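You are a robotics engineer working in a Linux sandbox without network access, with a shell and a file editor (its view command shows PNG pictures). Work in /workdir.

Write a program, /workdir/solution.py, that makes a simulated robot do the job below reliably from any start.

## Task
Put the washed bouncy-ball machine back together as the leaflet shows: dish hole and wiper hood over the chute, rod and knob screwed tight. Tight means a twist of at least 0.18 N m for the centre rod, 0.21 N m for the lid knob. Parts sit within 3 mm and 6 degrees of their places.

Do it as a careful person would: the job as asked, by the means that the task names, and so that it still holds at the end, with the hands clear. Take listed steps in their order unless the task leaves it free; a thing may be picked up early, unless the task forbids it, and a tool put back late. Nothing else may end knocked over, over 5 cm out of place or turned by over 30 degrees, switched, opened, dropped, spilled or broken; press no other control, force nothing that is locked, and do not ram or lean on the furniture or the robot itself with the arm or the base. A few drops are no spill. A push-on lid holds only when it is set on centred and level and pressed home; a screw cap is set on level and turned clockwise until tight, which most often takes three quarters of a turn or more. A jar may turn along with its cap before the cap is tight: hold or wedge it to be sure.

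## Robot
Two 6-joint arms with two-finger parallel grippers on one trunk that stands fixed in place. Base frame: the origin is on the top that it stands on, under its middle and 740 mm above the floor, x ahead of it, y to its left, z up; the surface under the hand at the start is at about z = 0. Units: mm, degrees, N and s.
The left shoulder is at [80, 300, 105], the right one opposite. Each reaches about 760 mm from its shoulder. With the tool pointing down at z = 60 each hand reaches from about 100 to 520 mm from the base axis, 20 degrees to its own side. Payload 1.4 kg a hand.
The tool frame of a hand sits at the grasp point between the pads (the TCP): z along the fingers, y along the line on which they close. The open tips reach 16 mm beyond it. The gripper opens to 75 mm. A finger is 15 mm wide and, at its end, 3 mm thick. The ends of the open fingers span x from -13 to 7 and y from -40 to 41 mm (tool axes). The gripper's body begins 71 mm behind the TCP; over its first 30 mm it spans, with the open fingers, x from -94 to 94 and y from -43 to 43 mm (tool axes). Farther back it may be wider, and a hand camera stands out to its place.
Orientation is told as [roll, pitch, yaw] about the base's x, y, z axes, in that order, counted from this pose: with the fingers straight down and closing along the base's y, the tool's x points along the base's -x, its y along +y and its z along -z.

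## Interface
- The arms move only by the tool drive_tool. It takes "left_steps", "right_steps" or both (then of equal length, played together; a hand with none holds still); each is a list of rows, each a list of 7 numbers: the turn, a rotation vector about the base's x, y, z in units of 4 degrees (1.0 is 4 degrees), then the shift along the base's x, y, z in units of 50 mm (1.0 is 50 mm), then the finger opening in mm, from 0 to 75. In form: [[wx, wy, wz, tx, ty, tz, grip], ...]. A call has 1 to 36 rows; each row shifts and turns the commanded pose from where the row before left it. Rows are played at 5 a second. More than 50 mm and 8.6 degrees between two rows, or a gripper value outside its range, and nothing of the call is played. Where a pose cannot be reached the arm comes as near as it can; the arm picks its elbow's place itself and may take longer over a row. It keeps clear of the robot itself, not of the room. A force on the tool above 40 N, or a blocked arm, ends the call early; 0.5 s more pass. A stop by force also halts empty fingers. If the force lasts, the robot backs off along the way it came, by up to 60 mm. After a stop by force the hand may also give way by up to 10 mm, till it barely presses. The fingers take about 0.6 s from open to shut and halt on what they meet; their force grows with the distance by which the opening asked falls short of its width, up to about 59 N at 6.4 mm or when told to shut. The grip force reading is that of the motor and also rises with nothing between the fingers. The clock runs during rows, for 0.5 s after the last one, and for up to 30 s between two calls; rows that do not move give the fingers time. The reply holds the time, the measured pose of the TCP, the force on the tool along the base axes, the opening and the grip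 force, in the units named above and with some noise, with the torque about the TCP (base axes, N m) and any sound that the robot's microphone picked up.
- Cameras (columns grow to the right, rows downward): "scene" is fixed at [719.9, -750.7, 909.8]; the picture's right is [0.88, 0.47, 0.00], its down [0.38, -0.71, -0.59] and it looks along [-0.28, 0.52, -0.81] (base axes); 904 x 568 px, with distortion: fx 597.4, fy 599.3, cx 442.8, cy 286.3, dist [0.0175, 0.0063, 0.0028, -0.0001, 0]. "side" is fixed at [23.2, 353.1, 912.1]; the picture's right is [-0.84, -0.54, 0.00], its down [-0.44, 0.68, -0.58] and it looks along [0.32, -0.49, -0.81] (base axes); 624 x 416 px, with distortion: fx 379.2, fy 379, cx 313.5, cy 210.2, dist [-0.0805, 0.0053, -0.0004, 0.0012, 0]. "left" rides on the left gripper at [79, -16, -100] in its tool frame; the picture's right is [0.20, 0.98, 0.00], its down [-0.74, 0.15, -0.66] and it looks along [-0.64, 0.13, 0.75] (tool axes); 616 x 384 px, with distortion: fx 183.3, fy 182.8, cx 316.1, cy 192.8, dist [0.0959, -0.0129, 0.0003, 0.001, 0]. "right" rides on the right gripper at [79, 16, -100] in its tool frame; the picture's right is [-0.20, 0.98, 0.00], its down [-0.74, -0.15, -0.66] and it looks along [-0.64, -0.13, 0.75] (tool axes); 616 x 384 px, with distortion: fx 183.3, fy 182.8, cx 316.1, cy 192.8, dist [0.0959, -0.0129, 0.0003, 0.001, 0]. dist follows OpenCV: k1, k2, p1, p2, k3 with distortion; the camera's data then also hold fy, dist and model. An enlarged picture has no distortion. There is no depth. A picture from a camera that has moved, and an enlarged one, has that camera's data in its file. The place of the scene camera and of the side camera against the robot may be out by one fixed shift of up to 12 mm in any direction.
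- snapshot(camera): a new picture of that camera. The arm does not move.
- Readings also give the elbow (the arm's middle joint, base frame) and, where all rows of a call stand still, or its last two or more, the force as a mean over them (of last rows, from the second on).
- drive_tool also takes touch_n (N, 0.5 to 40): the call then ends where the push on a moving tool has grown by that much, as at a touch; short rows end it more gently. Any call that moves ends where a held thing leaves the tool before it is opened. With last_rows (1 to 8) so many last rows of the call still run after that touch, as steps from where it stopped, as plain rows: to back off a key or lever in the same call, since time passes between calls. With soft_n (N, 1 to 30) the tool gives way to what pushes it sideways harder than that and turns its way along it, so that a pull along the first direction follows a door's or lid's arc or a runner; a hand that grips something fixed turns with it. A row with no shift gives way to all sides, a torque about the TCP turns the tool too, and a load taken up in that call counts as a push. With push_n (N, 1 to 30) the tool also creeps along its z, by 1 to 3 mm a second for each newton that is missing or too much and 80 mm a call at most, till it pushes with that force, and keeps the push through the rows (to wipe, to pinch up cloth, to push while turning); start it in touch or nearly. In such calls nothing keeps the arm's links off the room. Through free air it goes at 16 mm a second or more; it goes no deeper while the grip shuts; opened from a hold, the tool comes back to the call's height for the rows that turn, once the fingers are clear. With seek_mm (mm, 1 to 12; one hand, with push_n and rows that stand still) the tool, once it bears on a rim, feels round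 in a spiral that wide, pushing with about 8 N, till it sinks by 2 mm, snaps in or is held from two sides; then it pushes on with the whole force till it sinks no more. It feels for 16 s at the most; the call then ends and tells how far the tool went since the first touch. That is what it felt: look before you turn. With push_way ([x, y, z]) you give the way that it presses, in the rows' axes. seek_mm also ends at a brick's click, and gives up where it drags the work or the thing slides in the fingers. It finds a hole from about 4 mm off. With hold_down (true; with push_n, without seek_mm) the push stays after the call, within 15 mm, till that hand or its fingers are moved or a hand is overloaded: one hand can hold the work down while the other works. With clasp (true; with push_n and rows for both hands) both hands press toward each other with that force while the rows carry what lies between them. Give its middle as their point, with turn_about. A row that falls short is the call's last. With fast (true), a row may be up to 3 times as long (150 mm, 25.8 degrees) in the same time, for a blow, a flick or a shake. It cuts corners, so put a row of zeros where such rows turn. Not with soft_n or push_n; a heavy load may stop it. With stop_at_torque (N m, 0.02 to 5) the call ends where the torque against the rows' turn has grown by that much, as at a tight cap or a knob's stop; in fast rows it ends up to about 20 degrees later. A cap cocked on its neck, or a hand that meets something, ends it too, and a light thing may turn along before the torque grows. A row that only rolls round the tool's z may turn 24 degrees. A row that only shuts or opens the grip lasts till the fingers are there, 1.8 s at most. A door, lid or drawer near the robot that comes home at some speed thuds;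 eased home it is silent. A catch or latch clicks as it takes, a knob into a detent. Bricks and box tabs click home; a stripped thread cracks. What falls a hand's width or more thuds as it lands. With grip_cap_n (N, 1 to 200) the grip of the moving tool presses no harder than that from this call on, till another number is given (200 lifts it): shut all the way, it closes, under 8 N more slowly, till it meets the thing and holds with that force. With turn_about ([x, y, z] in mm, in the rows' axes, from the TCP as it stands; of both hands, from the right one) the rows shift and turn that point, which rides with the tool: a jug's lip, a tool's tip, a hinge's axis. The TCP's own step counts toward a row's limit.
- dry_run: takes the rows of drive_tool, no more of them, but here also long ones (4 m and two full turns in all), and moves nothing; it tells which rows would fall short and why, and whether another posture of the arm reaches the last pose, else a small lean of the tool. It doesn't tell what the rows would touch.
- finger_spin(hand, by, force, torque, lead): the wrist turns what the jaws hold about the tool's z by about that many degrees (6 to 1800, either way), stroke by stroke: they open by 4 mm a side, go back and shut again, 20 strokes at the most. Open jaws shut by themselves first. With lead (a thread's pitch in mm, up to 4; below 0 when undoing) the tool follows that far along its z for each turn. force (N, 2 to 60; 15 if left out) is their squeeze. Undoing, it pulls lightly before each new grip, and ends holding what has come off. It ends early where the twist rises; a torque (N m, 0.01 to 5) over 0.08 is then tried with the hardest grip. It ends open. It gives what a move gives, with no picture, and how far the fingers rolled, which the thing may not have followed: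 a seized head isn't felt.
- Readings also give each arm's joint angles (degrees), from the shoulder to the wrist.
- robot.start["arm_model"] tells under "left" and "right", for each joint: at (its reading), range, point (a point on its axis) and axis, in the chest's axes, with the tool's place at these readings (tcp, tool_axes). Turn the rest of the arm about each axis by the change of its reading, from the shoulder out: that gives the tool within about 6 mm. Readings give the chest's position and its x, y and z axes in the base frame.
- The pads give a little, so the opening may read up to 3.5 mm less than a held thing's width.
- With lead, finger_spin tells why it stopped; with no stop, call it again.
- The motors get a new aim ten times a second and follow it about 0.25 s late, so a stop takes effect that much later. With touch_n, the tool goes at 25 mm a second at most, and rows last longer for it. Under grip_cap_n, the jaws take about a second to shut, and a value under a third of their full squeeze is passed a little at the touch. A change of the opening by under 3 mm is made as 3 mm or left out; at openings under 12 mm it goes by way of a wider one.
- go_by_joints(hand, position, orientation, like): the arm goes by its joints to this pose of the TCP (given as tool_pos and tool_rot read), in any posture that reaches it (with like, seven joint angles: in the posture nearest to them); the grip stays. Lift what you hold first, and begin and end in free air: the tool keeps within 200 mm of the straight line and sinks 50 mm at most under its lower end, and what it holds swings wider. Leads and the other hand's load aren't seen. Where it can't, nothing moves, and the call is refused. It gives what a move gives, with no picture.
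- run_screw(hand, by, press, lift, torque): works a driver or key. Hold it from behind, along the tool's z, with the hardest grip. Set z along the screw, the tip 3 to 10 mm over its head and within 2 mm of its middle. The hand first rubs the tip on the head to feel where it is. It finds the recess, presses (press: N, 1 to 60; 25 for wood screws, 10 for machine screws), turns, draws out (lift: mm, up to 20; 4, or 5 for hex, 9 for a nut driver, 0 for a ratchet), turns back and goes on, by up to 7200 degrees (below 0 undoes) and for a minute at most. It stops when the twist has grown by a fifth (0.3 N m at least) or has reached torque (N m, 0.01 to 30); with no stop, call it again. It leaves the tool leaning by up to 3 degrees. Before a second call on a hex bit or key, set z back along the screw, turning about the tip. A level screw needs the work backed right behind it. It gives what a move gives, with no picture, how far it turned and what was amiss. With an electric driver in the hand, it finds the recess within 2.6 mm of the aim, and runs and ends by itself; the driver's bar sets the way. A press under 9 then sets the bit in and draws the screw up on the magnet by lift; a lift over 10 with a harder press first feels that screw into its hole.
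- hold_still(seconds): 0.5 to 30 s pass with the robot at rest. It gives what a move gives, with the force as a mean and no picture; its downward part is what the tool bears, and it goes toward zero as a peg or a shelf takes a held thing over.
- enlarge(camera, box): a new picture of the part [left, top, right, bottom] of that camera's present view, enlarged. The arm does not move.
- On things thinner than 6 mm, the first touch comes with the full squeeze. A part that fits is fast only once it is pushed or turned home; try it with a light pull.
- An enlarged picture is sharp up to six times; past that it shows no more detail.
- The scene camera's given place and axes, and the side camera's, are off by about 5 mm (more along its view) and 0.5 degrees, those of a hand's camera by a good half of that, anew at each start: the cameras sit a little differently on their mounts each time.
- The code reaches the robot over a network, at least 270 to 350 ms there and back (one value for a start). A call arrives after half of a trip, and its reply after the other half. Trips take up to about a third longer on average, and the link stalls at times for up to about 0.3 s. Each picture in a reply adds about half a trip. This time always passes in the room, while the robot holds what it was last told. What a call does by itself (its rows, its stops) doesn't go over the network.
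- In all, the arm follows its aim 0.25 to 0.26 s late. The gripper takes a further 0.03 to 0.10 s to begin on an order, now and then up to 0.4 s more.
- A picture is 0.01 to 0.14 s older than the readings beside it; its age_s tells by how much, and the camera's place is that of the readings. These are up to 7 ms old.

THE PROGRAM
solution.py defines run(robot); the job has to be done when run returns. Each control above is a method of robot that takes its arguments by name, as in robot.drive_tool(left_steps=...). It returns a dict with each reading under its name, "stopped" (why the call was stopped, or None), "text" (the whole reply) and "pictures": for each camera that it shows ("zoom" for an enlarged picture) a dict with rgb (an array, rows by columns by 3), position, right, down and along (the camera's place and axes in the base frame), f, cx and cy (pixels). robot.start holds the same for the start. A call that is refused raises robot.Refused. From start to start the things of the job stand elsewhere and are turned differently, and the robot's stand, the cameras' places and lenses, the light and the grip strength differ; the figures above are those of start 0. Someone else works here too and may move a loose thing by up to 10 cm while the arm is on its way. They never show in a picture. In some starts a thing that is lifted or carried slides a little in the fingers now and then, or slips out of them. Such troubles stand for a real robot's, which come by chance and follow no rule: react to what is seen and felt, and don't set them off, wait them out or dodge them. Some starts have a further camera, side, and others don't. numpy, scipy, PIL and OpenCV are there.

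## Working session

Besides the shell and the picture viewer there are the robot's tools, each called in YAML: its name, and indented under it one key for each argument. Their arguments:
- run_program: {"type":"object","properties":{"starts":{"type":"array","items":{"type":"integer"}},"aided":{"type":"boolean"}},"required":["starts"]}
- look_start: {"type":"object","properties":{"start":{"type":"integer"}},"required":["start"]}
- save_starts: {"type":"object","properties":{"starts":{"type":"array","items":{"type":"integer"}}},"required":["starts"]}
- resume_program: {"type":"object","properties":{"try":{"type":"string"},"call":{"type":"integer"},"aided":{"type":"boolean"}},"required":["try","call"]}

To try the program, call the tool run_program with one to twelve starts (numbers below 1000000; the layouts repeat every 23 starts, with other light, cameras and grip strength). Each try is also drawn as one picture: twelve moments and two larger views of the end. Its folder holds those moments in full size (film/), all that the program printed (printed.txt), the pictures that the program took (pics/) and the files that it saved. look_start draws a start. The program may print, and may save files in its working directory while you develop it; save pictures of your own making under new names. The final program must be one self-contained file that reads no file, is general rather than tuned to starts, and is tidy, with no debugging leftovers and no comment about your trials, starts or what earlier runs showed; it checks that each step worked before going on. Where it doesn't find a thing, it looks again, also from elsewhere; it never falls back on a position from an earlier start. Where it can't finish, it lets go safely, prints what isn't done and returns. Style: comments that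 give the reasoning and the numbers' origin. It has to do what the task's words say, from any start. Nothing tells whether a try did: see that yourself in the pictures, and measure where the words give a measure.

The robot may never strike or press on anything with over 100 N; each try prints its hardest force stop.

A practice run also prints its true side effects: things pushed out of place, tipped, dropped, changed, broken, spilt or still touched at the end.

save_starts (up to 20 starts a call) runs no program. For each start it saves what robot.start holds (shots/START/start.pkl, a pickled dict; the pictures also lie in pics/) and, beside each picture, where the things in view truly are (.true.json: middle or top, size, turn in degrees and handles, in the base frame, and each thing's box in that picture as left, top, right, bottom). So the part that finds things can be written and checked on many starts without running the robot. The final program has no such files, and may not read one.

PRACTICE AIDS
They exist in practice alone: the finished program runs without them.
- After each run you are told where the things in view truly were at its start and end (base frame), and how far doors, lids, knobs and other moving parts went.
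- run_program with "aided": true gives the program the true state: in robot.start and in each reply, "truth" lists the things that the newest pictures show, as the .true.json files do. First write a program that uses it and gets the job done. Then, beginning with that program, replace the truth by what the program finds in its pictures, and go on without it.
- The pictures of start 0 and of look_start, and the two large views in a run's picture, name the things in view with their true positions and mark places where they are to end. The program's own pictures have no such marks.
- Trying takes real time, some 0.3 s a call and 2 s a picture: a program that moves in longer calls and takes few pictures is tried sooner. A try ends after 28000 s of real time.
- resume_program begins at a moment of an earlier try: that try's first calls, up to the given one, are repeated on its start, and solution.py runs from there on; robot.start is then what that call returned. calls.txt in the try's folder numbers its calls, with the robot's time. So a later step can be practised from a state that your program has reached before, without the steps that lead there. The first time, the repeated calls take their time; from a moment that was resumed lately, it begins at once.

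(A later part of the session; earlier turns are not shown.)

```bash
cd /workdir; cat src/a_geo.py src/b_kin.py src/c_shape.py
```

```text
import copy
import functools

import cv2
import numpy as np
from scipy.linalg import block_diag
from scipy.spatial import ConvexHull
from scipy.spatial.transform import Rotation

UP = np.array([0.0, 0.0, 1.0])


# ---------------------------------------------------------------- poses
# A pose is a 4 x 4 matrix in mm. A twist is [turn (degrees), shift (mm)].

def pose(R=None, p=(0, 0, 0)):
    T = np.eye(4)
    if R is not None:
        T[:3, :3] = R
    T[:3, 3] = p
    return T


def turn(w):
    """Rotation matrix of a rotation vector in degrees."""
    return cv2.Rodrigues(np.radians(np.asarray(w, float)))[0]


def turn_of(R):
    return np.degrees(Rotation.from_matrix(R).as_rotvec())


def flat(x, y, z=0.0, yaw=0.0):
    return pose(turn([0, 0, yaw]), (x, y, z))


def inv(T):
    return pose(T[:3, :3].T, -T[:3, :3].T @ T[:3, 3])


def apply(T, X):
    return np.asarray(X, float) @ T[:3, :3].T + T[:3, 3]


def shifted(T, v):
    return pose(T[:3, :3], T[:3, 3] + v)


def raised(T, dz):
    return shifted(T, UP * dz)


def twisted(T, d, about=None):
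    """T after the twist d (base axes) about a point, by default its own origin."""
    c = T[:3, 3] if about is None else np.asarray(about, float)
    R = turn(d[:3])
    return pose(R @ T[:3, :3], R @ (T[:3, 3] - c) + c + d[3:])


def twist_to(A, B):
    """The twist about A's origin that takes A to B."""
    return np.r_[turn_of(B[:3, :3] @ A[:3, :3].T), B[:3, 3] - A[:3, 3]]


def yaw_of(T):
    return np.degrees(np.arctan2(T[1, 0] - T[0, 1], T[0, 0] + T[1, 1]))


def tilt_of(T):
    return np.degrees(np.arccos(np.clip(T[2, 2], -1, 1)))


def wrap(a, period=360.0):
    return (a + period / 2) % period - period / 2


def norm(v):
    return float(np.linalg.norm(v))


def unit(v):
    return v / np.maximum(np.linalg.norm(v, axis=-1, keepdims=True), 1e-9)


# ---------------------------------------------------------------- arm kinematics
# Link sizes as worked out from robot.start["arm_model"]. The six joints are counted in the
# right arm's sense; the left arm reports its 1st, 5th and 6th joint mirrored.

SIDES = ("left", "right")
BASE = {"left": np.array([60.0, 300.0, 105.0]), "right": np.array([60.0, -300.0, 105.0])}
SHOULDER_OUT, UPPER, FORE, FORE_OFF, WRIST, HAND, TCP_OFF = 20.0, 264.0, 245.0, 60.0, 74.0, 166.3, 44.0
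JOINT_RANGE = {"right": np.array([[-148, -88, 2, -88, -88, -118], [173, 118, 175, 88, 88, 118]], float),
               "left": np.array([[-173, -88, 2, -88, -88, -118], [148, 118, 175, 88, 88, 118]], float)}
TOOL_DOWN = np.diag([-1.0, 1.0, -1.0])


def joints_of(side, reading):
    q = np.delete(np.array(reading[side + "_joint angles"], float), 2) - [0, 0, 0, 0, 90, 0]
    return q * [-1, 1, 1, 1, -1, -1] if side == "left" else q


def tool_of(side, reading):
    R = Rotation.from_euler("xyz", reading[side + "_tool_rot"], degrees=True).as_matrix()
    return pose(R @ TOOL_DOWN, reading[side + "_tool_pos"])


def chain(side, q):
    """Frames (7, ..., 4, 4) of the six links, each with its origin on its joint, and of the tool."""
    q = np.radians(np.asarray(q, float))
    steps = ((2, BASE[side]), (1, (SHOULDER_OUT, 0, 0)), (1, (0, 0, UPPER)),
             (1, (-FORE_OFF, 0, FORE)), (0, (0, 0, WRIST)), (2, (0, 0, 0)))
    T, frames = np.eye(4), []
    for k, (axis, place) in enumerate(steps):
        i, j = (axis + 1) % 3, (axis + 2) % 3
        step = np.tile(pose(p=place), q.shape[:-1] + (1, 1))
        step[..., i, i] = step[..., j, j] = np.cos(q[..., k])
        step[..., j, i] = np.sin(q[..., k])
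        step[..., i, j] = -step[..., j, i]
        T = T @ step
        frames.append(T)
    return np.array(frames + [T @ pose(p=(TCP_OFF, 0, HAND))])


def jacobian(side, q):
    """The tool's twist for a degree of each joint."""
    frames = chain(side, q)
    axes = frames[np.arange(6), :3, [2, 1, 1, 1, 0, 2]]
    return np.vstack([axes.T, np.radians(np.cross(axes, frames[6, :3, 3] - frames[:6, :3, 3])).T])


def gravity(side, q):
    """Rough torque (N m) of the arm's weight on each joint; it only shapes the sag that is learnt."""
    frames = chain(side, q)
    axes = frames[np.arange(6), :3, [2, 1, 1, 1, 0, 2]]
    torque = np.zeros(6)
    for link, at, kg in ((1, (0, 0, 132), 1.4), (2, (-50, 0, 130), 1.0), (3, (-30, 0, 50), 0.45),
                         (4, (0, 0, 10), 0.4), (5, (9, 0, 76), 0.7)):
        moment = np.cross(apply(frames[link], at) - frames[:6, :3, 3], -9.81e-3 * kg * UP)
        torque[:link + 1] += (axes * moment).sum(1)[:link + 1]
    return torque


def solve_joints(side, T, offset=0.0):
    """Joint readings for tool poses (..., 4, 4), elbow up, and the least room to a joint's end."""
    x, z = T[..., :3, 0], T[..., :3, 2]
    w = T[..., :3, 3] - TCP_OFF * x - HAND * z - BASE[side]
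    q1 = np.arctan2(w[..., 1], w[..., 0])
    c, s = np.cos(q1), np.sin(q1)
    ahead, across = (lambda v: c * v[..., 0] + s * v[..., 1]), (lambda v: c * v[..., 1] - s * v[..., 0])
    pitch = np.arctan2(ahead(z), z[..., 2]) % (2 * np.pi)
    q5 = -np.arcsin(np.clip(across(z), -1, 1))
    q6 = np.arctan2(across(x), across(T[..., :3, 1]))
    r = ahead(w) - SHOULDER_OUT - WRIST * np.sin(pitch)
    h = w[..., 2] - WRIST * np.cos(pitch)
    fore = np.hypot(FORE, FORE_OFF)
    cos_bend = (r * r + h * h - UPPER ** 2 - fore ** 2) / (2 * UPPER * fore)
    bend = np.arccos(np.clip(cos_bend, -1, 1))
    q2 = np.arctan2(r, h) - np.arctan2(fore * np.sin(bend), UPPER + fore * np.cos(bend))
    q3 = bend + np.arctan2(FORE_OFF, FORE)
    q = np.degrees(np.stack([q1, q2, q3, pitch - q2 - q3, q5, q6], -1)) - offset
    low, high = JOINT_RANGE[side]
    room = np.minimum(q - low, high - q).min(-1)
    # A nearly straight elbow counts as a joint's end as well.
    room = np.minimum(room, np.degrees(bend) - 18)
    return q, np.where(np.abs(cos_bend) < 1, room, -90.0)


class Linkage:
    """An arm as it truly stands: its base displaced, and each joint off its reading by an offset."""

    def __init__(self, side, base=np.eye(4), offset=0.0):
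        self.side, self.base, self.offset = side, base, offset

    def frames(self, q):
        return self.base @ chain(self.side, q + self.offset)

    def joints(self, T):
        return solve_joints(self.side, inv(self.base) @ T, self.offset)

    def as_read(self, T):
        """What the robot reads when the tool is truly at T."""
        return chain(self.side, self.joints(T)[0])[6]


# ---------------------------------------------------------------- solids and shapes
# A shape is a union of convex hulls and lathed solids. It gives three things: its edges (to
# fit it to pictures), its triangles (to tell what hides what) and distances (to keep clear).

STEP = 1.5  # mm between the samples on an edge


class Hull:
    def __init__(self, corners):
        h = ConvexHull(np.array(corners, float))
        self.tris = h.points[h.simplices]
        self.planes = np.unique(h.equations.round(6), axis=0)
        self.cones, pts, tan = [], [], []
        for i, others in enumerate(h.neighbors):
            for k, j in enumerate(others):
                if i < j and h.equations[i, :3] @ h.equations[j, :3] < 0.999:
                    a, b = np.delete(self.tris[i], k, 0)
                    n = max(1, int(norm(b - a) / STEP))
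                    pts.append(a + np.outer((np.arange(n) + 0.5) / n, b - a))
                    tan.append(np.tile(unit(b - a), (n, 1)))
        self.pts, self.tan = np.vstack(pts), np.vstack(tan)

    def distance(self, X):
        return (X @ self.planes[:, :3].T + self.planes[:, 3]).max(-1)


def ring(r, z, at=(0, 0)):
    """Samples and tangents of a level circle."""
    a = np.linspace(0, 2 * np.pi, max(12, int(2 * np.pi * r / STEP)), endpoint=False)
    c, s = np.cos(a), np.sin(a)
    return np.c_[at[0] + r * c, at[1] + r * s, z + 0 * a], np.c_[-s, c, 0 * a]


class Lathe:
    """A closed outline of (radius, z) corners, turned about the z axis."""

    def __init__(self, outline):
        self.a = np.array(outline, float)
        self.b = np.roll(self.a, -1, 0)
        n = 32 if self.a[:, 0].max() > 25 else 14
        angles = np.linspace(0, 2 * np.pi, n + 1)
        rim = lambda r, z: np.c_[r * np.cos(angles), r * np.sin(angles), z + 0 * angles]
        tris, rings, self.cones = [], [], []
        for before, a, b in zip(np.roll(self.a, 1, 0), self.a, self.b):
            A, B = rim(*a), rim(*b)
            if a[0] > 0:
                tris.append(np.stack([A[:-1], A[1:], B[1:]], 1))
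                if unit(a - before) @ unit(b - a) < 0.94:
                    rings.append(ring(*a))
            if b[0] > 0:
                tris.append(np.stack([A[:-1], B[1:], B[:-1]], 1))
            if a[1] != b[1] and min(a[0], b[0]) > 0:
                self.cones.append((*a, *b))
        self.tris = np.vstack(tris)
        self.pts, self.tan = (np.vstack(part) for part in zip(*rings))

    def distance(self, X):
        p = np.stack([np.hypot(X[..., 0], X[..., 1]), X[..., 2]], -1)[..., None, :] - self.a
        e = self.b - self.a
        t = np.clip((p * e).sum(-1) / (e * e).sum(-1), 0, 1)
        d = np.linalg.norm(p - t[..., None] * e, axis=-1)[..., self.a[:, 0] + self.b[:, 0] > 0].min(-1)
        spans = (p[..., 1] > 0) != (p[..., 1] > e[:, 1])
        outward = p[..., 0] < e[:, 0] * p[..., 1] / np.where(e[:, 1] == 0, 1, e[:, 1])
        return np.where((spans & outward).sum(-1) % 2 == 1, -d, d)


def box(x0, x1, y0, y1, z0, z1):
    return Hull([(x, y, z) for x in (x0, x1) for y in (y0, y1) for z in (z0, z1)])


def prism(axis, outline, a, b):
    """A convex outline (in the two other axes, in their order) drawn out along an axis."""
    return Hull([np.insert(np.array(p, float), "xyz".index(axis), e) for p in outline for e in (a, b)])


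class Shape:
    def __init__(self, solids, marks=(), clear=False):
        """marks: further (samples, tangents) that lie on the surface, such as the rims of holes."""
        self.solids, self.clear = solids, clear
        self.tris = np.vstack([s.tris for s in solids])
        self.cones = [c for s in solids for c in s.cones]
        pts, tan = np.vstack([s.pts for s in solids]), np.vstack([s.tan for s in solids])
        # Where solids meet flush, the material fills half or all of a small circle round the edge.
        u = unit(np.cross(tan, [0.31, 0.57, 0.76]))
        v = np.cross(tan, u)
        angles = np.linspace(0.05, 0.05 + 2 * np.pi, 24, endpoint=False)
        filled = sum(self.distance(pts + 0.05 * (np.cos(a) * u + np.sin(a) * v)) < 0 for a in angles)
        real = (filled != 12) & (filled < 24)
        self.pts = np.vstack([pts[real]] + [m[0] for m in marks])
        self.tan = np.vstack([tan[real]] + [m[1] for m in marks])
        corners = self.tris.reshape(-1, 3)
        self.low, self.high = corners.min(0), corners.max(0)
        self.middle = (self.low + self.high) / 2
        self.radius = np.linalg.norm(corners - self.middle, axis=1).max()
        self.corners = corners[ConvexHull(corners).vertices]

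    def distance(self, X):
        return np.min([s.distance(X) for s in self.solids], 0)

    def edges(self, eye):
        """Edge samples and tangents, with the outlines that round faces show to this eye."""
        pts, tan = [self.pts], [self.tan]
        far, bearing = np.hypot(eye[0], eye[1]), np.arctan2(eye[1], eye[0])
        for r0, z0, r1, z1 in self.cones:
            reach = (r0 + (r1 - r0) * (eye[2] - z0) / (z1 - z0)) / max(far, 1e-6)
            n = int(np.hypot(r1 - r0, z1 - z0) / STEP)
            if abs(reach) < 1 and n > 0:
                for a in (bearing - np.arccos(reach), bearing + np.arccos(reach)):
                    A, B = (np.array([r * np.cos(a), r * np.sin(a), z]) for r, z in ((r0, z0), (r1, z1)))
                    pts.append(A + np.outer((np.arange(n) + 0.5) / n, B - A))
                    tan.append(np.tile(unit(B - A), (n, 1)))
        return np.vstack(pts), np.vstack(tan)


def hidden(X, eye, tris, slack=1.2):
    """Which points lie more than slack mm behind one of the triangles, seen from eye."""
    out = np.zeros(len(X), bool)
    if len(X) == 0 or len(tris) == 0:
        return out
    V = tris - eye
    det = np.linalg.det(V)
    V, det = V[np.abs(det) > 1], det[np.abs(det) > 1]
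    # A ray meets a triangle where it is a mix of the rays to the corners with no negative share.
    rows = [(np.cross(V[:, (k + 1) % 3], V[:, (k + 2) % 3]) / det[:, None]).T.astype(np.float32) for k in range(3)]
    D = X - eye
    D = (D - slack * unit(D)).astype(np.float32)
    for i in range(0, len(X), 256):
        a, b, c = (D[i:i + 256] @ m for m in rows)
        out[i:i + 256] = ((np.minimum(np.minimum(a, b), c) > 0) & (a + b + c > 1)).any(1)
    return out


def behind_balls(X, eye, balls):
    """Which points lie behind one of the balls (x, y, z, radius), seen from eye."""
    C, far = balls[:, :3] - eye, np.linalg.norm(X - eye, axis=1)
    along = unit(X - eye) @ C.T
    return (((C * C).sum(1) - along ** 2 < balls[:, 3] ** 2) & (along > 0) & (along < far[:, None])).any(1)
```

```bash
cd /workdir; cat src/d_parts.py src/e_view.py
```

```text
# ---------------------------------------------------------------- the machine's parts
# Sizes in mm, measured by fitting these outlines to enlarged pictures. Every part has its
# origin on the post's axis or in its own middle, level with its underside, and its front at -y.

def both(make):
    return [make(1), make(-1)]


def make_foot():
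    # The plate's edges are rounded, so they show 0.6 mm inside its 140 x 156 x 12.
    solids = [box(-69.4, 69.4, -85.4, 69.4, 0.6, 11.4)]
    for sx in (1, -1):  # four tapered pegs, which go inside the body's corners
        solids += both(lambda sy: Hull([(sx * x, sy * y, z) for z, ends in (
            (12, (40.1, 52.1)), (18, (40.1, 52.1)), (24, (42.6, 49.6))) for x in ends for y in ends]))
    fence = lambda at, out, top: [(at, 12), (at + 3 * out, 12), (at + 3 * out, top), (at + 2.1 * out, top)]
    solids += both(lambda s: prism("y", fence(28.6 * s, s, 19), 11.4, 46.6))  # the cup's frame
    solids += both(lambda s: prism("x", fence(29 + 14.6 * s, s, 19), -31.6, 31.6))
    solids += both(lambda s: prism("y", fence(19.6 * s, s, 16.5), -48, -16))  # the chute's rails and stops
    solids += both(lambda s: prism("x", fence(-44.6 + 32.5 * s, s, 16.5), -16, 16))
    return Shape(solids + make_post().solids)


def make_post():
    square = ((4.5, 141.5), (4.5, 149.4), (3.4, 153))
    return Shape([Lathe([(0, 12), (7, 12), (7, 139.8), (6.3, 141.5), (0, 141.5)]),
                  Hull([(x * w, y * w, z) for x in (1, -1) for y in (1, -1) for w, z in square]),
                  Lathe([(0, 153), (3, 153), (3, 163), (1.8, 164), (0, 164)])])


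def make_cup():
    return Shape(both(lambda s: box(27.95 * s, 25.15 * s, -13.9, 13.9, 0, 35.8))
                 + both(lambda s: box(-27.95, 27.95, 13.9 * s, 11.1 * s, 0, 35.8))
                 + [box(-27.95, 27.95, -13.9, 13.9, 0, 3)])


def make_chute():
    cheek = [(-32, 0), (32, 0), (32, 33), (-12.1, 33), (-32, 17.2)]
    return Shape(both(lambda s: prism("x", cheek, 19 * s, 16 * s))
                 + [prism("x", [(-32, 0), (32, 0), (32, 22), (-32, 3.2)], -16, 16), box(-16, 16, -32, -29.5, 0, 16.8)])


def make_body():
    a, b = 56, 52.6
    slot = lambda s: [(a * s, 43.8), (26 * s, 43.8), (26 * s, 95), (28 * s, 100), (a * s, 100)]
    door = lambda s: [(a * s, 43.8), (20.2 * s, 43.8), (20.2 * s, 4), (22.2 * s, 0), (a * s, 0)]
    return Shape(both(lambda s: box(a * s, b * s, -a, a, 0, 100))
                 + [box(-a, a, b, a, 0, 100), box(-30, 30, -a, -b, 36, 43.8)]
                 + both(lambda s: prism("y", slot(s), -a, -b)) + both(lambda s: prism("y", door(s), -a, -b)))


def make_mechanism():
    back = [(5.3, 0), (7.5, 0), (7.5, 53.9), (3.4, 53.9), (3.4, 5)]
    return Shape([box(-31, 31, -4.6, -1.1, 0, 53.9), box(-25.4, 25.4, -1.1, 3.4, 0.5, 53.9), prism("x", back, -31, 31),
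                  box(-19.2, 19.2, -18.7, -13.8, 23, 30.6), box(-13.7, 13.7, -4.66, -4.6, 45.8, 49.6)]
                 + both(lambda s: box(16.1 * s, 24.9 * s, 7.5, 20, 0, 43.5)))


def make_dish():
    wall = [(52.4, 10.8), (61.5, 10.8), (61.5, 38), (59.2, 38), (58.5, 33), (58.5, 23.5), (52.4, 23.5)]
    return Shape([box(-62, 62, -62, 62, 7.3, 10.8), box(-51, 51, -51, 51, 0, 7.3), Lathe(wall)],
                 [ring(7.5, 10.8), ring(14.4, 10.8, (0, -33))])


def make_wheel():
    return Shape([Lathe([(7.4, 0), (51.3, 0), (51.3, 12.1), (14, 12.1), (14, 23.8), (7.4, 23.8)])],
                 [ring(14.3, 12.1, at) for at in ((33, 0), (0, 33), (-33, 0))])


def make_wiper():
    hood = [(x * s, y) for s in (1, -1) for x, y in ((13, -13), (22, -20), (22, -44.2), (11.8, -49.2))]
    return Shape(both(lambda s: box(13 * s, 4.8 * s, -13, 13, 11, 23)) + both(lambda s: box(-13, 13, 13 * s, 4.8 * s, 11, 23))
                 + [prism("z", hood, 11, 13.8), box(-7.9, 7.9, 13, 40, 11, 13.8), box(-1.9, 1.9, 20, 39, 0, 11)]
                 + both(lambda s: box(18 * s, 22 * s, -43, -21, 0, 11)))


@functools.lru_cache(None)
def make_fingers(width):
    """Both fingers in the tool's frame. Sections: z, front x, back x, inner y, outer y."""
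    cuts = ((16, 6.9, -3, -0.37, 2.97), (7, 7.1, -12, 0, 4.5), (-11.4, 7.35, -28.3, 0.71, 7.58),
            (-36, 7.47, -49.9, 2.4, 17.7), (-71, 7.5, -90, 3, 30))
    corners = lambda cuts, s: [(x, s * (y + width / 2), z) for z, *ends in cuts for x in ends[:2] for y in ends[2:]]
    shape = Shape([Hull(corners(part, s)) for part in (cuts[:3], cuts[2:]) for s in (1, -1)])
    exact = shape.pts[:, 2] > -34  # farther back the outline is only good enough to tell what it hides
    shape.pts, shape.tan = shape.pts[exact], shape.tan[exact]
    return shape


SHAPES = {
    "foot": make_foot(), "cup": make_cup(), "chute": make_chute(), "body": make_body(),
    "mechanism": make_mechanism(), "dish": make_dish(), "wheel": make_wheel(), "wiper": make_wiper(),
    "rod": Shape([Lathe([(0, 0), (13, 0), (13, 16), (4, 19.3), (4, 113), (2.9, 115), (0, 115)])]),
    "globe": Shape([Lathe([(54.1, 0), (56.7, 0), (56.7, 100), (54.1, 100)])], clear=True),
    "lid": Shape([Lathe([(4.5, 0), (61.5, 0), (61.5, 9.5), (18, 19), (18, 30.7), (16.5, 32), (4.5, 32)])]),
    "knob": Shape([Lathe([(0, 0), (9, 0), (9, 5), (15.7, 5), (15.7, 17.3), (14.1, 20), (0, 20)])]),
}


# ---------------------------------------------------------------- pictures

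class View:
    """An enlarged (so undistorted) picture; told is the camera's pose as the robot reports it."""

    def __init__(self, camera, picture):
        self.camera, self.rgb = camera, picture["rgb"]
        self.f, self.centre = picture["f"], np.array([picture["cx"], picture["cy"]], float)
        axes = np.c_[picture["right"], picture["down"], picture["along"]]
        self.told = pose(Rotation.from_matrix(axes).as_matrix(), picture["position"])
        self.T = self.told
        self.size = np.array(self.rgb.shape[1::-1])
        self.arms, self.fields = np.zeros((0, 4)), {}
        # Edges are measured against the brightness round them; the 25 keeps grain in the dark from counting.
        self.smooth = cv2.GaussianBlur(self.rgb.astype(np.float32) + 25, (0, 0), 0.9)

    def project(self, X):
        x = (np.asarray(X, float) - self.T[:3, 3]) @ self.T[:3, :3]
        depth = np.maximum(x[..., 2], 1.0)
        return x[..., :2] / depth[..., None] * self.f + self.centre, depth

    def ray(self, uv):
        uv = (np.asarray(uv, float) - self.centre) / self.f
        return np.concatenate([uv, np.ones_like(uv[..., :1])], -1) @ self.T[:3, :3].T

    def on_level(self, uv, z):
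        d = self.ray(uv)
        return self.T[:3, 3] + d * ((z - self.T[2, 3]) / np.minimum(d[..., 2:], -1e-3))

    def rates(self, X, normal, about):
        """How many pixels points move along their normals with a twist about a point."""
        uv, depth = self.project(X)
        g = np.c_[normal * self.f, -(normal * (uv - self.centre)).sum(1)] / depth[:, None] @ self.T[:3, :3].T
        return np.c_[np.radians(np.cross(X - about, g)), g]

    def shows(self, uv, border=3):
        return ((uv > border) & (uv < self.size - 1 - border)).all(-1)

    def outline(self, shape, T, others=(), most=600):
        """Visible edge samples of a shape: their points in its frame and their normals in the picture."""
        back = inv(T)
        eye = apply(back, self.T[:3, 3])
        pts, tan = shape.edges(eye)
        if len(pts) > 2 * most:
            pick = np.linspace(0, len(pts) - 1, 2 * most).astype(int)
            pts, tan = pts[pick], tan[pick]
        uv, depth = self.project(apply(T, pts))
        along = self.project(apply(T, pts + tan))[0] - uv
        # Edges seen nearly end on have no clear direction.
        keep = self.shows(uv) & (depth > 20) & (np.linalg.norm(along, axis=1) * depth > 0.3 * self.f)
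        if not shape.clear:
            keep[keep] = ~hidden(pts[keep], eye, shape.tris)
        keep[keep] = ~behind_balls(apply(T, pts[keep]), self.T[:3, 3], self.arms)
        for tris in others:
            keep[keep] = ~hidden(apply(T, pts[keep]), self.T[:3, 3], tris)
        return pts[keep], unit(along[keep])[:, ::-1] * [1, -1]

    def edges_across(self, uv, normal, reach, count=4):
        """The strongest edges on a line across each sample: their offsets (px) and strengths (0 to 1)."""
        s = np.arange(-reach - 2, reach + 3, dtype=np.float32)
        line = (uv[:, None] + s[:, None] * normal[:, None]).astype(np.float32)
        side = (normal[:, None, ::-1] * [1, -1]).astype(np.float32)
        level = sum(cv2.remap(self.smooth, line + k * side, None, cv2.INTER_LINEAR, borderMode=cv2.BORDER_REPLICATE)
                    for k in (-4, -2, 0, 2, 4)) / 5
        d = (level[:, 2:] - level[:, :-2]) / 2
        # Grain and soft shadows are mostly grey, so a change of hue counts double.
        grey = d.mean(-1, keepdims=True)
        g = np.sqrt(grey[..., 0] ** 2 + 4 * ((d - grey) ** 2).mean(-1))
        a, b, c = g[:, :-2], g[:, 1:-1], g[:, 2:]
        peak = np.where((b > a) & (b >= c), b, 0) / level[:, 2:-2].mean(-1)
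        offset = s[2:-2] + 0.5 * (a - c) / np.minimum(a - 2 * b + c, -1e-6)
        best = np.argsort(-peak, axis=1)[:, :count]
        peak = np.take_along_axis(peak, best, 1) ** 3
        return np.where(peak > 0, np.take_along_axis(offset, best, 1), 0), peak / (peak + FAINT ** 3)

    def directions(self, shrink):
        """Edge directions as unit vectors of the doubled angle, in a picture shrunk that many times."""
        if shrink not in self.fields:
            small = np.log(cv2.resize(self.smooth, None, fx=1 / shrink, fy=1 / shrink, interpolation=cv2.INTER_AREA))
            small = 2 * small - small.mean(-1, keepdims=True)
            gx, gy = (cv2.Scharr(small, cv2.CV_32F, i, 1 - i, scale=1 / 32) for i in (1, 0))
            J = np.dstack([(gx * gx - gy * gy).mean(-1), 2 * (gx * gy).mean(-1)])
            power = (gx * gx + gy * gy).mean(-1)
            # Measured against the neighbourhood, a strong edge is no wider than a faint one.
            self.fields[shrink] = J / (0.5 * power + cv2.GaussianBlur(power, (0, 0), 1.5) + (1.3 * FAINT) ** 2)[..., None]
        return self.fields[shrink]

    def agreement(self, X, normal, blur):
        """How well sets of points (..., n, 3) lie on edges with these normals, give or take blur pixels."""
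        shrink = int(np.clip(blur / 2, 1, 4))
        blur = max(blur / shrink, 0.7)
        field = cv2.GaussianBlur(self.directions(shrink), (0, 0), blur) * np.hypot(1, blur)
        uv = ((self.project(X)[0] + 0.5) / shrink - 0.5).astype(np.float32)
        doubled = np.stack([normal[..., 0] ** 2 - normal[..., 1] ** 2, 2 * normal[..., 0] * normal[..., 1]], -1)
        return np.maximum((cv2.remap(field, uv, None, cv2.INTER_LINEAR) * doubled).sum(-1), -0.1).mean(-1)


FAINT = 0.012  # change of log brightness per pixel at which an edge counts half
```

```bash
cd /workdir; cat src/f_fit.py src/g_room.py
```

```text
# ---------------------------------------------------------------- where everything is

def spread(tilt, yaw, xy, z):
    """Covariance of a twist, from standard deviations in degrees and mm."""
    return np.diag(np.square([tilt, tilt, yaw, xy, xy, z]))


def lever(d):
    """Maps a twist about a point to the same motion about that point plus d."""
    A = np.eye(6)
    A[3:, :3] = np.radians(np.cross(np.eye(3), d)).T
    return A


def axes_of(T):
    return np.kron(np.eye(2), T[:3, :3])


class Sight:
    """One thing in one picture: the model's edge samples and the picture's edges near them."""

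    def __init__(self, view, thing):
        self.view, self.thing, self.other = view, thing, view.camera
        self.pts, self.match = np.zeros((0, 3)), 0.0

    def search(self, belief, reach):
        self.pts, self.normal = belief.outline(self.view, self.thing)
        if len(self.pts) < 12:
            self.pts = self.pts[:0]
            return
        self.uv, depth = self.view.project(apply(belief.pose(self.thing), self.pts))
        self.px = self.view.f / np.median(depth)
        self.offsets, self.strength = self.view.edges_across(self.uv, self.normal, int(reach * self.px) + 3)

    def rows(self, belief, width):
        """Weighted misses and their change with a twist of the thing. width: tolerance in mm."""
        if len(self.pts) == 0:
            return np.zeros((0, 6)), np.zeros(0)
        view, T = self.view, belief.pose(self.thing)
        view.T = belief.pose(view.camera)
        X = apply(T, self.pts)
        miss = self.offsets - ((view.project(X)[0] - self.uv) * self.normal).sum(1)[:, None]
        near = self.strength * np.exp(-0.5 * (miss / max(width * self.px, 0.9)) ** 2)
        total = near.sum(1)
        miss = (near * miss).sum(1) / (total + 1e-9)
        self.match = float(near.max(1).mean())
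        J = view.rates(X, self.normal, T[:3, 3])
        # Errors of the model and of the edges run along whole edges, so many samples count as few.
        sigma = np.hypot(max(0.15, 0.4 * width) * self.px, 0.35) * np.sqrt(max(1.0, len(X) / 40))
        scale = np.sqrt(total / (total + 0.15)) / sigma
        return J * scale[:, None], miss * scale


class Tie:
    """A thing lies at T in the frame of another (or of the base), give or take cov (base axes)."""

    def __init__(self, thing, other, T, cov=None, weight=None):
        self.thing, self.other, self.T = thing, other, T
        self.weight = np.linalg.inv(np.linalg.cholesky(cov)) if weight is None else weight

    def rows(self, belief, width):
        return self.weight, self.weight @ twist_to(belief.pose(self.thing), belief.pose(self.other) @ self.T)


PLAY = 0.13  # degrees by which a joint's play shifts it, depending on how it last moved


class Belief:
    """Poses of arms, cameras and things with one joint covariance: an iterated Kalman filter.

    Each pose hangs on a parent (a hand, the foot, or None for the base). An arm is known by its
    base's pose and its joints' offsets, sag and play, so each picture from a hand teaches it too.
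    """

    def __init__(self):
        self.value, self.parent, self.at, self.shapes, self.q = {}, {}, {}, {}, {}
        self.P = np.zeros((0, 0))
        for side in SIDES:
            # Spreads as found by comparing hand pictures of known things with the joint readings.
            self.add(side + " base", pose(p=BASE[side]), spread(1.2, 0.1, 8, 4))
            self.add(side + " offset", np.zeros(6), np.eye(6) * 1.6 ** 2)
            self.add(side + " sag", np.zeros(6), np.diag(np.square([0, 0.12, 0.12, 0.5, 0.8, 1.5])))
            self.add(side + " play", np.zeros(6), np.eye(6) * PLAY ** 2)
            self.parent[side] = side + " base"

    def copy(self):
        twin = copy.copy(self)
        twin.__dict__.update({key: item.copy() for key, item in vars(self).items()})
        return twin

    def add(self, name, value, cov, parent=None):
        """Sets a pose afresh, independent of all else; cov is in the parent's axes."""
        if name not in self.at:
            self.at[name] = slice(len(self.P), len(self.P) + 6)
            self.P = np.pad(self.P, (0, 6))
        i = self.at[name]
        self.P[i], self.P[:, i] = 0, 0
        self.P[i, i] = cov
        self.value[name], self.parent[name] = value, parent

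    def blur(self, name, cov):
        """The thing may have moved by cov (base axes)."""
        R = axes_of(self.pose(self.parent[name]))
        self.P[self.at[name], self.at[name]] += R.T @ cov @ R

    def attach(self, name, parent):
        A = np.eye(len(self.P))
        A[self.at[name]] = axes_of(self.pose(parent)).T @ self.jac(name, parent)
        self.P = A @ self.P @ A.T
        self.value[name], self.parent[name] = self.pose(name, parent), parent

    def read(self, side, q):
        """Takes new joint readings. A joint that has moved forgets where it was in its play."""
        keep, i = np.exp(-np.abs(q - self.q.get(side, q)) / 1.0), self.at[side + " play"]
        self.P[i] *= keep[:, None]
        self.P[:, i] *= keep
        self.P[i, i] += np.diag(1 - keep ** 2) * PLAY ** 2
        self.value[side + " play"] = self.value[side + " play"] * keep
        self.q[side] = q
        self.value[side + " weight"] = gravity(side, q)
        self.refresh()

    def refresh(self):
        for side, q in self.q.items():
            self.value[side] = pose(p=-BASE[side]) @ chain(side, q + self.linkage(side).offset)[6]

    def linkage(self, side):
        offset, sag, play, weight = (self.value[side + key] for key in (" offset", " sag", " play", " weight"))
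        return Linkage(side, self.value[side + " base"] @ pose(p=-BASE[side]), offset + sag * weight + play)

    def pose(self, name, seen_from=None):
        if seen_from is not None:
            return inv(self.pose(seen_from)) @ self.pose(name)
        return np.eye(4) if name is None else self.pose(self.parent[name]) @ self.value[name]

    def jac(self, name, other=None):
        """How a pose twists (base axes) with the unknowns, by itself or against another."""
        J, origin = np.zeros((6, len(self.P))), self.pose(name)[:3, 3]
        for link, sign in ((name, 1), (other, -1)):
            while link is not None:
                part = sign * lever(origin - self.pose(link)[:3, 3]) @ axes_of(self.pose(self.parent[link]))
                if link in SIDES:
                    part = part @ jacobian(link, self.q[link] + self.linkage(link).offset)
                    for key, scale in ((" offset", 1), (" play", 1), (" sag", self.value[link + " weight"])):
                        J[:, self.at[link + key]] += part * scale
                else:
                    J[:, self.at[link]] += part
                link = self.parent[link]
        return J

    def cov(self, name, other=None):
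        J = self.jac(name, other)
        return J @ self.P @ J.T

    def step(self, prior, facts, width=0.0):
        """One Gauss-Newton step toward the best mix of the prior belief and the facts."""
        rows = [fact.rows(self, width) for fact in facts]
        J = np.vstack([self.jac(fact.thing, fact.other) for fact in facts])
        H = block_diag(*[A.T @ A for A, _ in rows])
        x = np.concatenate([twist_to(prior.value[n], self.value[n]) if self.value[n].ndim == 2
                            else self.value[n] - prior.value[n] for n in self.at])
        PJ = prior.P @ J.T
        gain = PJ @ np.linalg.inv(np.eye(len(J)) + H @ J @ PJ)
        x = gain @ (np.concatenate([A.T @ miss for A, miss in rows]) + H @ J @ x)
        for n, i in self.at.items():
            self.value[n] = twisted(prior.value[n], x[i]) if self.value[n].ndim == 2 else prior.value[n] + x[i]
        P = prior.P - gain @ H @ PJ.T
        self.P = (P + P.T) / 2
        self.refresh()

    def learn(self, *facts):
        self.step(self.copy(), facts)

    def outline(self, view, name, most=500):
        view.T = self.pose(view.camera)
        toward = lambda n: apply(self.pose(n), self.shapes[n].middle) - view.T[:3, 3]
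        size = lambda n: np.arcsin(min(1.0, self.shapes[n].radius / norm(toward(n))))
        others = [apply(self.pose(n), shape.tris) for n, shape in self.shapes.items() if n != name and not shape.clear
                  and unit(toward(n)) @ unit(toward(name)) > np.cos(size(n) + size(name))]
        return view.outline(self.shapes[name], self.pose(name), others, most)

    def catch(self, view, group):
        """Searches a picture for things that move as one, as far as they may be off: many poses are
        drawn by chance, and the best are varied while the picture's edges are made sharper."""
        lines = [(self.pose(n), *self.outline(view, n, 150)) for n in group]
        X, normal = np.vstack([apply(T, pts) for T, pts, _ in lines]), np.vstack([n for *_, n in lines])
        if len(X) < 20:
            return None
        X, normal = X[::len(X) // 200 + 1], normal[::len(X) // 200 + 1]
        T = self.pose(group[0])
        px = view.f / np.median(view.project(X)[1])
        J = view.rates(X, normal, T[:3, 3]) / (px * np.sqrt(len(X)))
        # The doubt is split into independent ways to move, each with the mm by which it shifts the edges.
        root = np.linalg.cholesky(self.cov(group[0], view.camera) + 1e-6 * np.eye(6))
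        _, shift, ways = np.linalg.svd(J @ root, full_matrices=False)
        if shift[0] < 0.6:
            return None
        ways = ways @ root.T
        rng = np.random.default_rng(0)
        x = 1.5 * rng.normal(size=(int(np.clip(4 * np.prod(1 + 2.5 * shift), 600, 20000)), 6)) * (shift > 0.3)
        for blur in (2.0, 1.4, 1.0, 0.7, 0.5):
            moves = x @ ways
            points = X + moves[:, None, 3:] + np.cross(np.radians(moves[:, None, :3]), X - T[:3, 3])
            score = view.agreement(points, normal, blur * px)
            x = x[np.argsort(0.006 * score.max() * (x * x).sum(1) - score)[:30]]
            best = x[0]
            x = np.vstack([x, np.repeat(x, 25, 0) + rng.normal(size=(750, 6)) * np.minimum(0.5, 0.4 * blur / shift)])
        return Tie(group[0], view.camera, inv(view.T) @ twisted(T, best @ ways), weight=J / 0.5)

    def fitted(self, views, names):
        """The belief after pulling these things onto the pictures' edges, and the sights that did it."""
        trial, hints, groups = self.copy(), [], {}
        for name in names:
            groups.setdefault("foot" if self.parent[name] == "foot" else name, []).append(name)
        for view in views:
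            for group in groups.values():
                hint = trial.catch(view, group)
                if hint is not None:
                    hints.append(hint)
                    trial.step(self, hints)
        sights = [Sight(view, name) for view in views for name in names]
        for widths in ((1.6, 1.3, 1.0, 0.8), (0.6, 0.45, 0.3, 0.3, 0.25, 0.25)):
            for sight in sights:
                sight.search(trial, 2.5 * widths[0])
            for width in widths:
                trial.step(self, sights, width)
        return trial, sights


# ---------------------------------------------------------------- keeping clear
# The robot is taken as balls (x, y, z, radius), sized from enlarged pictures of it.

def ball_row(a, b, radius, count):
    return np.c_[np.linspace(a, b, count), np.full(count, float(radius))]


def finger_balls():
    """One finger, its gripping face at y = 0. Rows: z, x of the slanted back edge, thickness."""
    rows = ((14, -6, 3.5), (10.5, -9.5, 4), (7, -13, 4.5), (3, -17, 5), (-2, -22, 6), (-7, -27, 7), (-13, -33, 9),
            (-20, -41, 11), (-29, -51, 15), (-40, -64, 20), (-54, -94, 23))
    return np.vstack([ball_row((7.5 - t / 2, t / 2, z), (back + t / 2, t / 2, z), 0.55 * t,
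                               int((7.5 - back - t) / (0.85 * t)) + 2) for z, back, t in rows])


FINGER = finger_balls()
LINK_BALLS = {
    1: ball_row((0, 0, 0), (0, 0, 264), 43, 9),
    2: np.vstack([ball_row((-10, 0, 10), (-50, 0, 50), 50, 2), ball_row((-60, 0, 90), (-60, 0, 245), 38, 5)]),
    3: np.array([[-35.0, 0, 30, 38], [-65, 0, 74, 44]]),
    4: ball_row((0, 0, -5), (0, 0, 20), 35, 2),
}
CAMERA_Y = {"left": -17.0, "right": 17.0}


def hand_balls(side, width):
    palm = [ball_row((-80, y, -74), (-13, y, -74), 14, 5) for y in (-30, -10, 10, 30)]
    y = CAMERA_Y[side]
    bulk = np.vstack(palm + [ball_row((-44, 0, -98), (-44, 0, -130), 31, 3), [[-82, 0, -95, 19]],
                             ball_row((-8, 0.3 * y, -120), (70, y, -113), 6.5, 10), [[86, y, -109, 16]]])
    # Only the fingers are known to the millimetre.
    return np.vstack([(FINGER + [0, width / 2, 0, 0]) * [1, s, 1, 1] for s in (1, -1)] + [bulk + [0, 0, 0, 2]])


def cover(shape, gap=14.0):
    """Small balls all over a shape's surface."""
    if not hasattr(shape, "balls"):
        grid = np.stack(np.meshgrid(*[np.linspace(a, b, int((b - a) / 4) + 2)
                                      for a, b in zip(shape.low, shape.high)]), -1).reshape(-1, 3)
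        pts = np.vstack([shape.pts, grid[np.abs(shape.distance(grid)) < 2]])
        pts = pts[np.unique(np.floor(pts / gap), axis=0, return_index=True)[1]]
        shape.balls = np.c_[pts, np.full(len(pts), 3.0)]
    return shape.balls


def carried(T, balls):
    """Balls moved by poses (..., 4, 4)."""
    centres = balls[:, :3] @ np.swapaxes(T[..., :3, :3], -1, -2) + T[..., None, :3, 3]
    return np.concatenate([centres, np.broadcast_to(balls[:, 3:], centres.shape[:-1] + (1,))], -1)


def gap_to(shape, T, balls, enough=40.0):
    """Least distance from each set of balls (..., n, 4) to a shape; exact only below enough."""
    X = (balls[..., :3] - T[:3, 3]) @ T[:3, :3]
    d = (np.abs(X - shape.middle) - (shape.high - shape.low) / 2).max(-1) - balls[..., 3]
    near = d < enough
    if near.any():
        d[near] = shape.distance(X[near]) - balls[..., 3][near]
    return d.min(-1)


def gap_between(a, b):
    d = np.linalg.norm(a[..., :, None, :3] - b[..., None, :, :3], axis=-1) - a[..., :, None, 3] - b[..., None, :, 3]
    return d.min((-1, -2))


def wide_hand(side):
    """The hand as the robot's own check against itself takes it, mapped out with dry runs."""
    return np.array([[80, CAMERA_Y[side], -120, 20], [-53, 0, -97, 78]]
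                    + [b for s in (1, -1) for b in ([-3, 41 * s, -11, 16], [-10, 32 * s, -68, 36])], float)


def arm_balls(side, frames):
    return np.concatenate([carried(frames[k], b) for k, b in {**LINK_BALLS, 6: wide_hand(side)}.items()], -2)


def pillar(radius, top):
    return Shape([Lathe([(0, 0), (radius, 0), (radius, top), (0, top)])])


# The camera mast stands on the base's origin and leans back; each arm stands on a short pillar.
FIXTURES = {"mast": (Shape(pillar(48, 110).solids + [box(-400, 25, -28, 28, 0, 900)]), np.eye(4), 5),
            **{side + " base": (pillar(48, 140), flat(*BASE[side][:2]), 5) for side in SIDES}}
TRUNK = np.vstack([ball_row((-21, 0, 0), (-21, 0, 600), 15, 20)] + [ball_row(b * [1, 1, 0], b + 4 * UP, 57, 4) for b in BASE.values()])


class Space:
    """Where one arm may be, given the things in the room, its grip and what it carries."""

    def __init__(self, linkage, things, width, other=None, load=None):
        """things: {name: (shape, pose, extra distance)}; other: the other arm's balls; load: (shape, pose in hand)."""
        self.side, self.frames, self.things = linkage.side, linkage.frames, {**FIXTURES, **things}
        self.hand, self.other, self.load = hand_balls(self.side, width), other, load
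        if load is not None:
            self.hand = np.vstack([self.hand, carried(load[1], cover(load[0]))])

    def gap(self, q, enough=40.0):
        """Least distance to anything, for joint angles (..., 6)."""
        q = np.atleast_2d(q)
        frames = self.frames(q)
        hand = carried(frames[6], self.hand)
        links = {k: carried(frames[k], b) for k, b in LINK_BALLS.items()}
        wrist = np.concatenate([hand, links[3], links[4]], -2)
        whole = np.concatenate([wrist, links[1], links[2]], -2)
        d = (wrist[..., 2] - wrist[..., 3]).min(-1)
        low, high = (whole[..., :3] - whole[..., 3:]).min(-2), (whole[..., :3] + whole[..., 3:]).max(-2)
        for name, (shape, T, pad) in self.things.items():
            corners = apply(T, shape.corners)
            near = ((low < corners.max(0) + enough + pad) & (high > corners.min(0) - enough - pad)).all(-1)
            if near.any():
                balls = wrist if name == self.side + " base" else whole
                d[near] = np.minimum(d[near], gap_to(shape, T, balls[near], enough + pad) - pad)
        wide = carried(frames[6], wide_hand(self.side))
        d = np.minimum(d, np.minimum(gap_between(wide, links[1]), gap_between(wide, TRUNK)) - 3)
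        if self.other is not None:
            outer = np.concatenate([hand[:, 2 * len(FINGER)::2], arm_balls(self.side, frames)], -2)
            d = np.minimum(d, gap_between(outer, self.other) - 5)
        return d

    def free_line(self, a, b, margin):
        """Is the straight way in joint angles free? margin(q) is the distance to be kept at q."""
        sweep = np.abs(b - a) @ [9, 9, 7, 4.5, 3.5, 2.5]  # mm that a degree of each joint moves the hand, at most
        q = np.linspace(a, b, int(sweep / 14) + 2)
        for part in (q[2::5], q):
            if len(part) and (self.gap(part) < margin(part)).any():
                return False
            if self.load is not None and ((self.frames(part)[6] @ self.load[1])[:, 2, 2] < self.upright).any():
                return False
        return True

    def route(self, a, b, keep=25.0):
        """Joint angles of the corners of a free way from a to b, or None."""
        rng = np.random.default_rng(0)
        ends = np.array([a, b])
        end_gap, end_at = self.gap(ends), self.frames(ends)[6][:, :3, 3]
        if self.load is not None:
            self.upright = min(0.8, (self.frames(ends)[6] @ self.load[1])[:, 2, 2].min() - 0.05)

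        def margin(q):
            # Near either end the way may be as tight as that end is.
            far = np.linalg.norm(self.frames(q)[6][:, None, :3, 3] - end_at, axis=-1)
            return np.minimum(keep, (np.minimum(0.8 * end_gap, end_gap - 1) + 0.12 * far).min(-1))

        if self.free_line(a, b, margin):
            return [a, b]
        # Two trees of free lines, grown from the ends toward samples round the straight way, till they meet.
        length = lambda d: np.abs(d) @ [1, 1, 0.8, 0.5, 0.4, 0.25]
        low, high = JOINT_RANGE[self.side]
        trees = [[[a]], [[b]]]
        for wide in np.repeat([12, 25, 45], 2):
            via = a + rng.uniform(-0.1, 1.1, (150, 1)) * (b - a) + rng.normal(size=(150, 6)) * wide * [0.7, 1, 1, 1, 0.8, 0.8]
            via = np.clip(via, low + [4, 50, 35, 4, 4, 4], high - 4)
            via = via[self.gap(via) > keep + 5]
            for v in sorted(via, key=lambda v: length(v - a) + length(v - b))[:25]:
                ways = []
                for tree in trees:
                    tries = sorted(tree[1:], key=lambda way: length(way[-1] - v))[:1]
                    way = next((way for way in tree[:1] + tries if self.free_line(way[-1], v, margin)), None)
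                    if way is not None:
                        tree.append(way + [v])
                        ways.append(way)
                if len(ways) == 2:
                    return ways[0] + [v] + ways[1][::-1]
        return None
```

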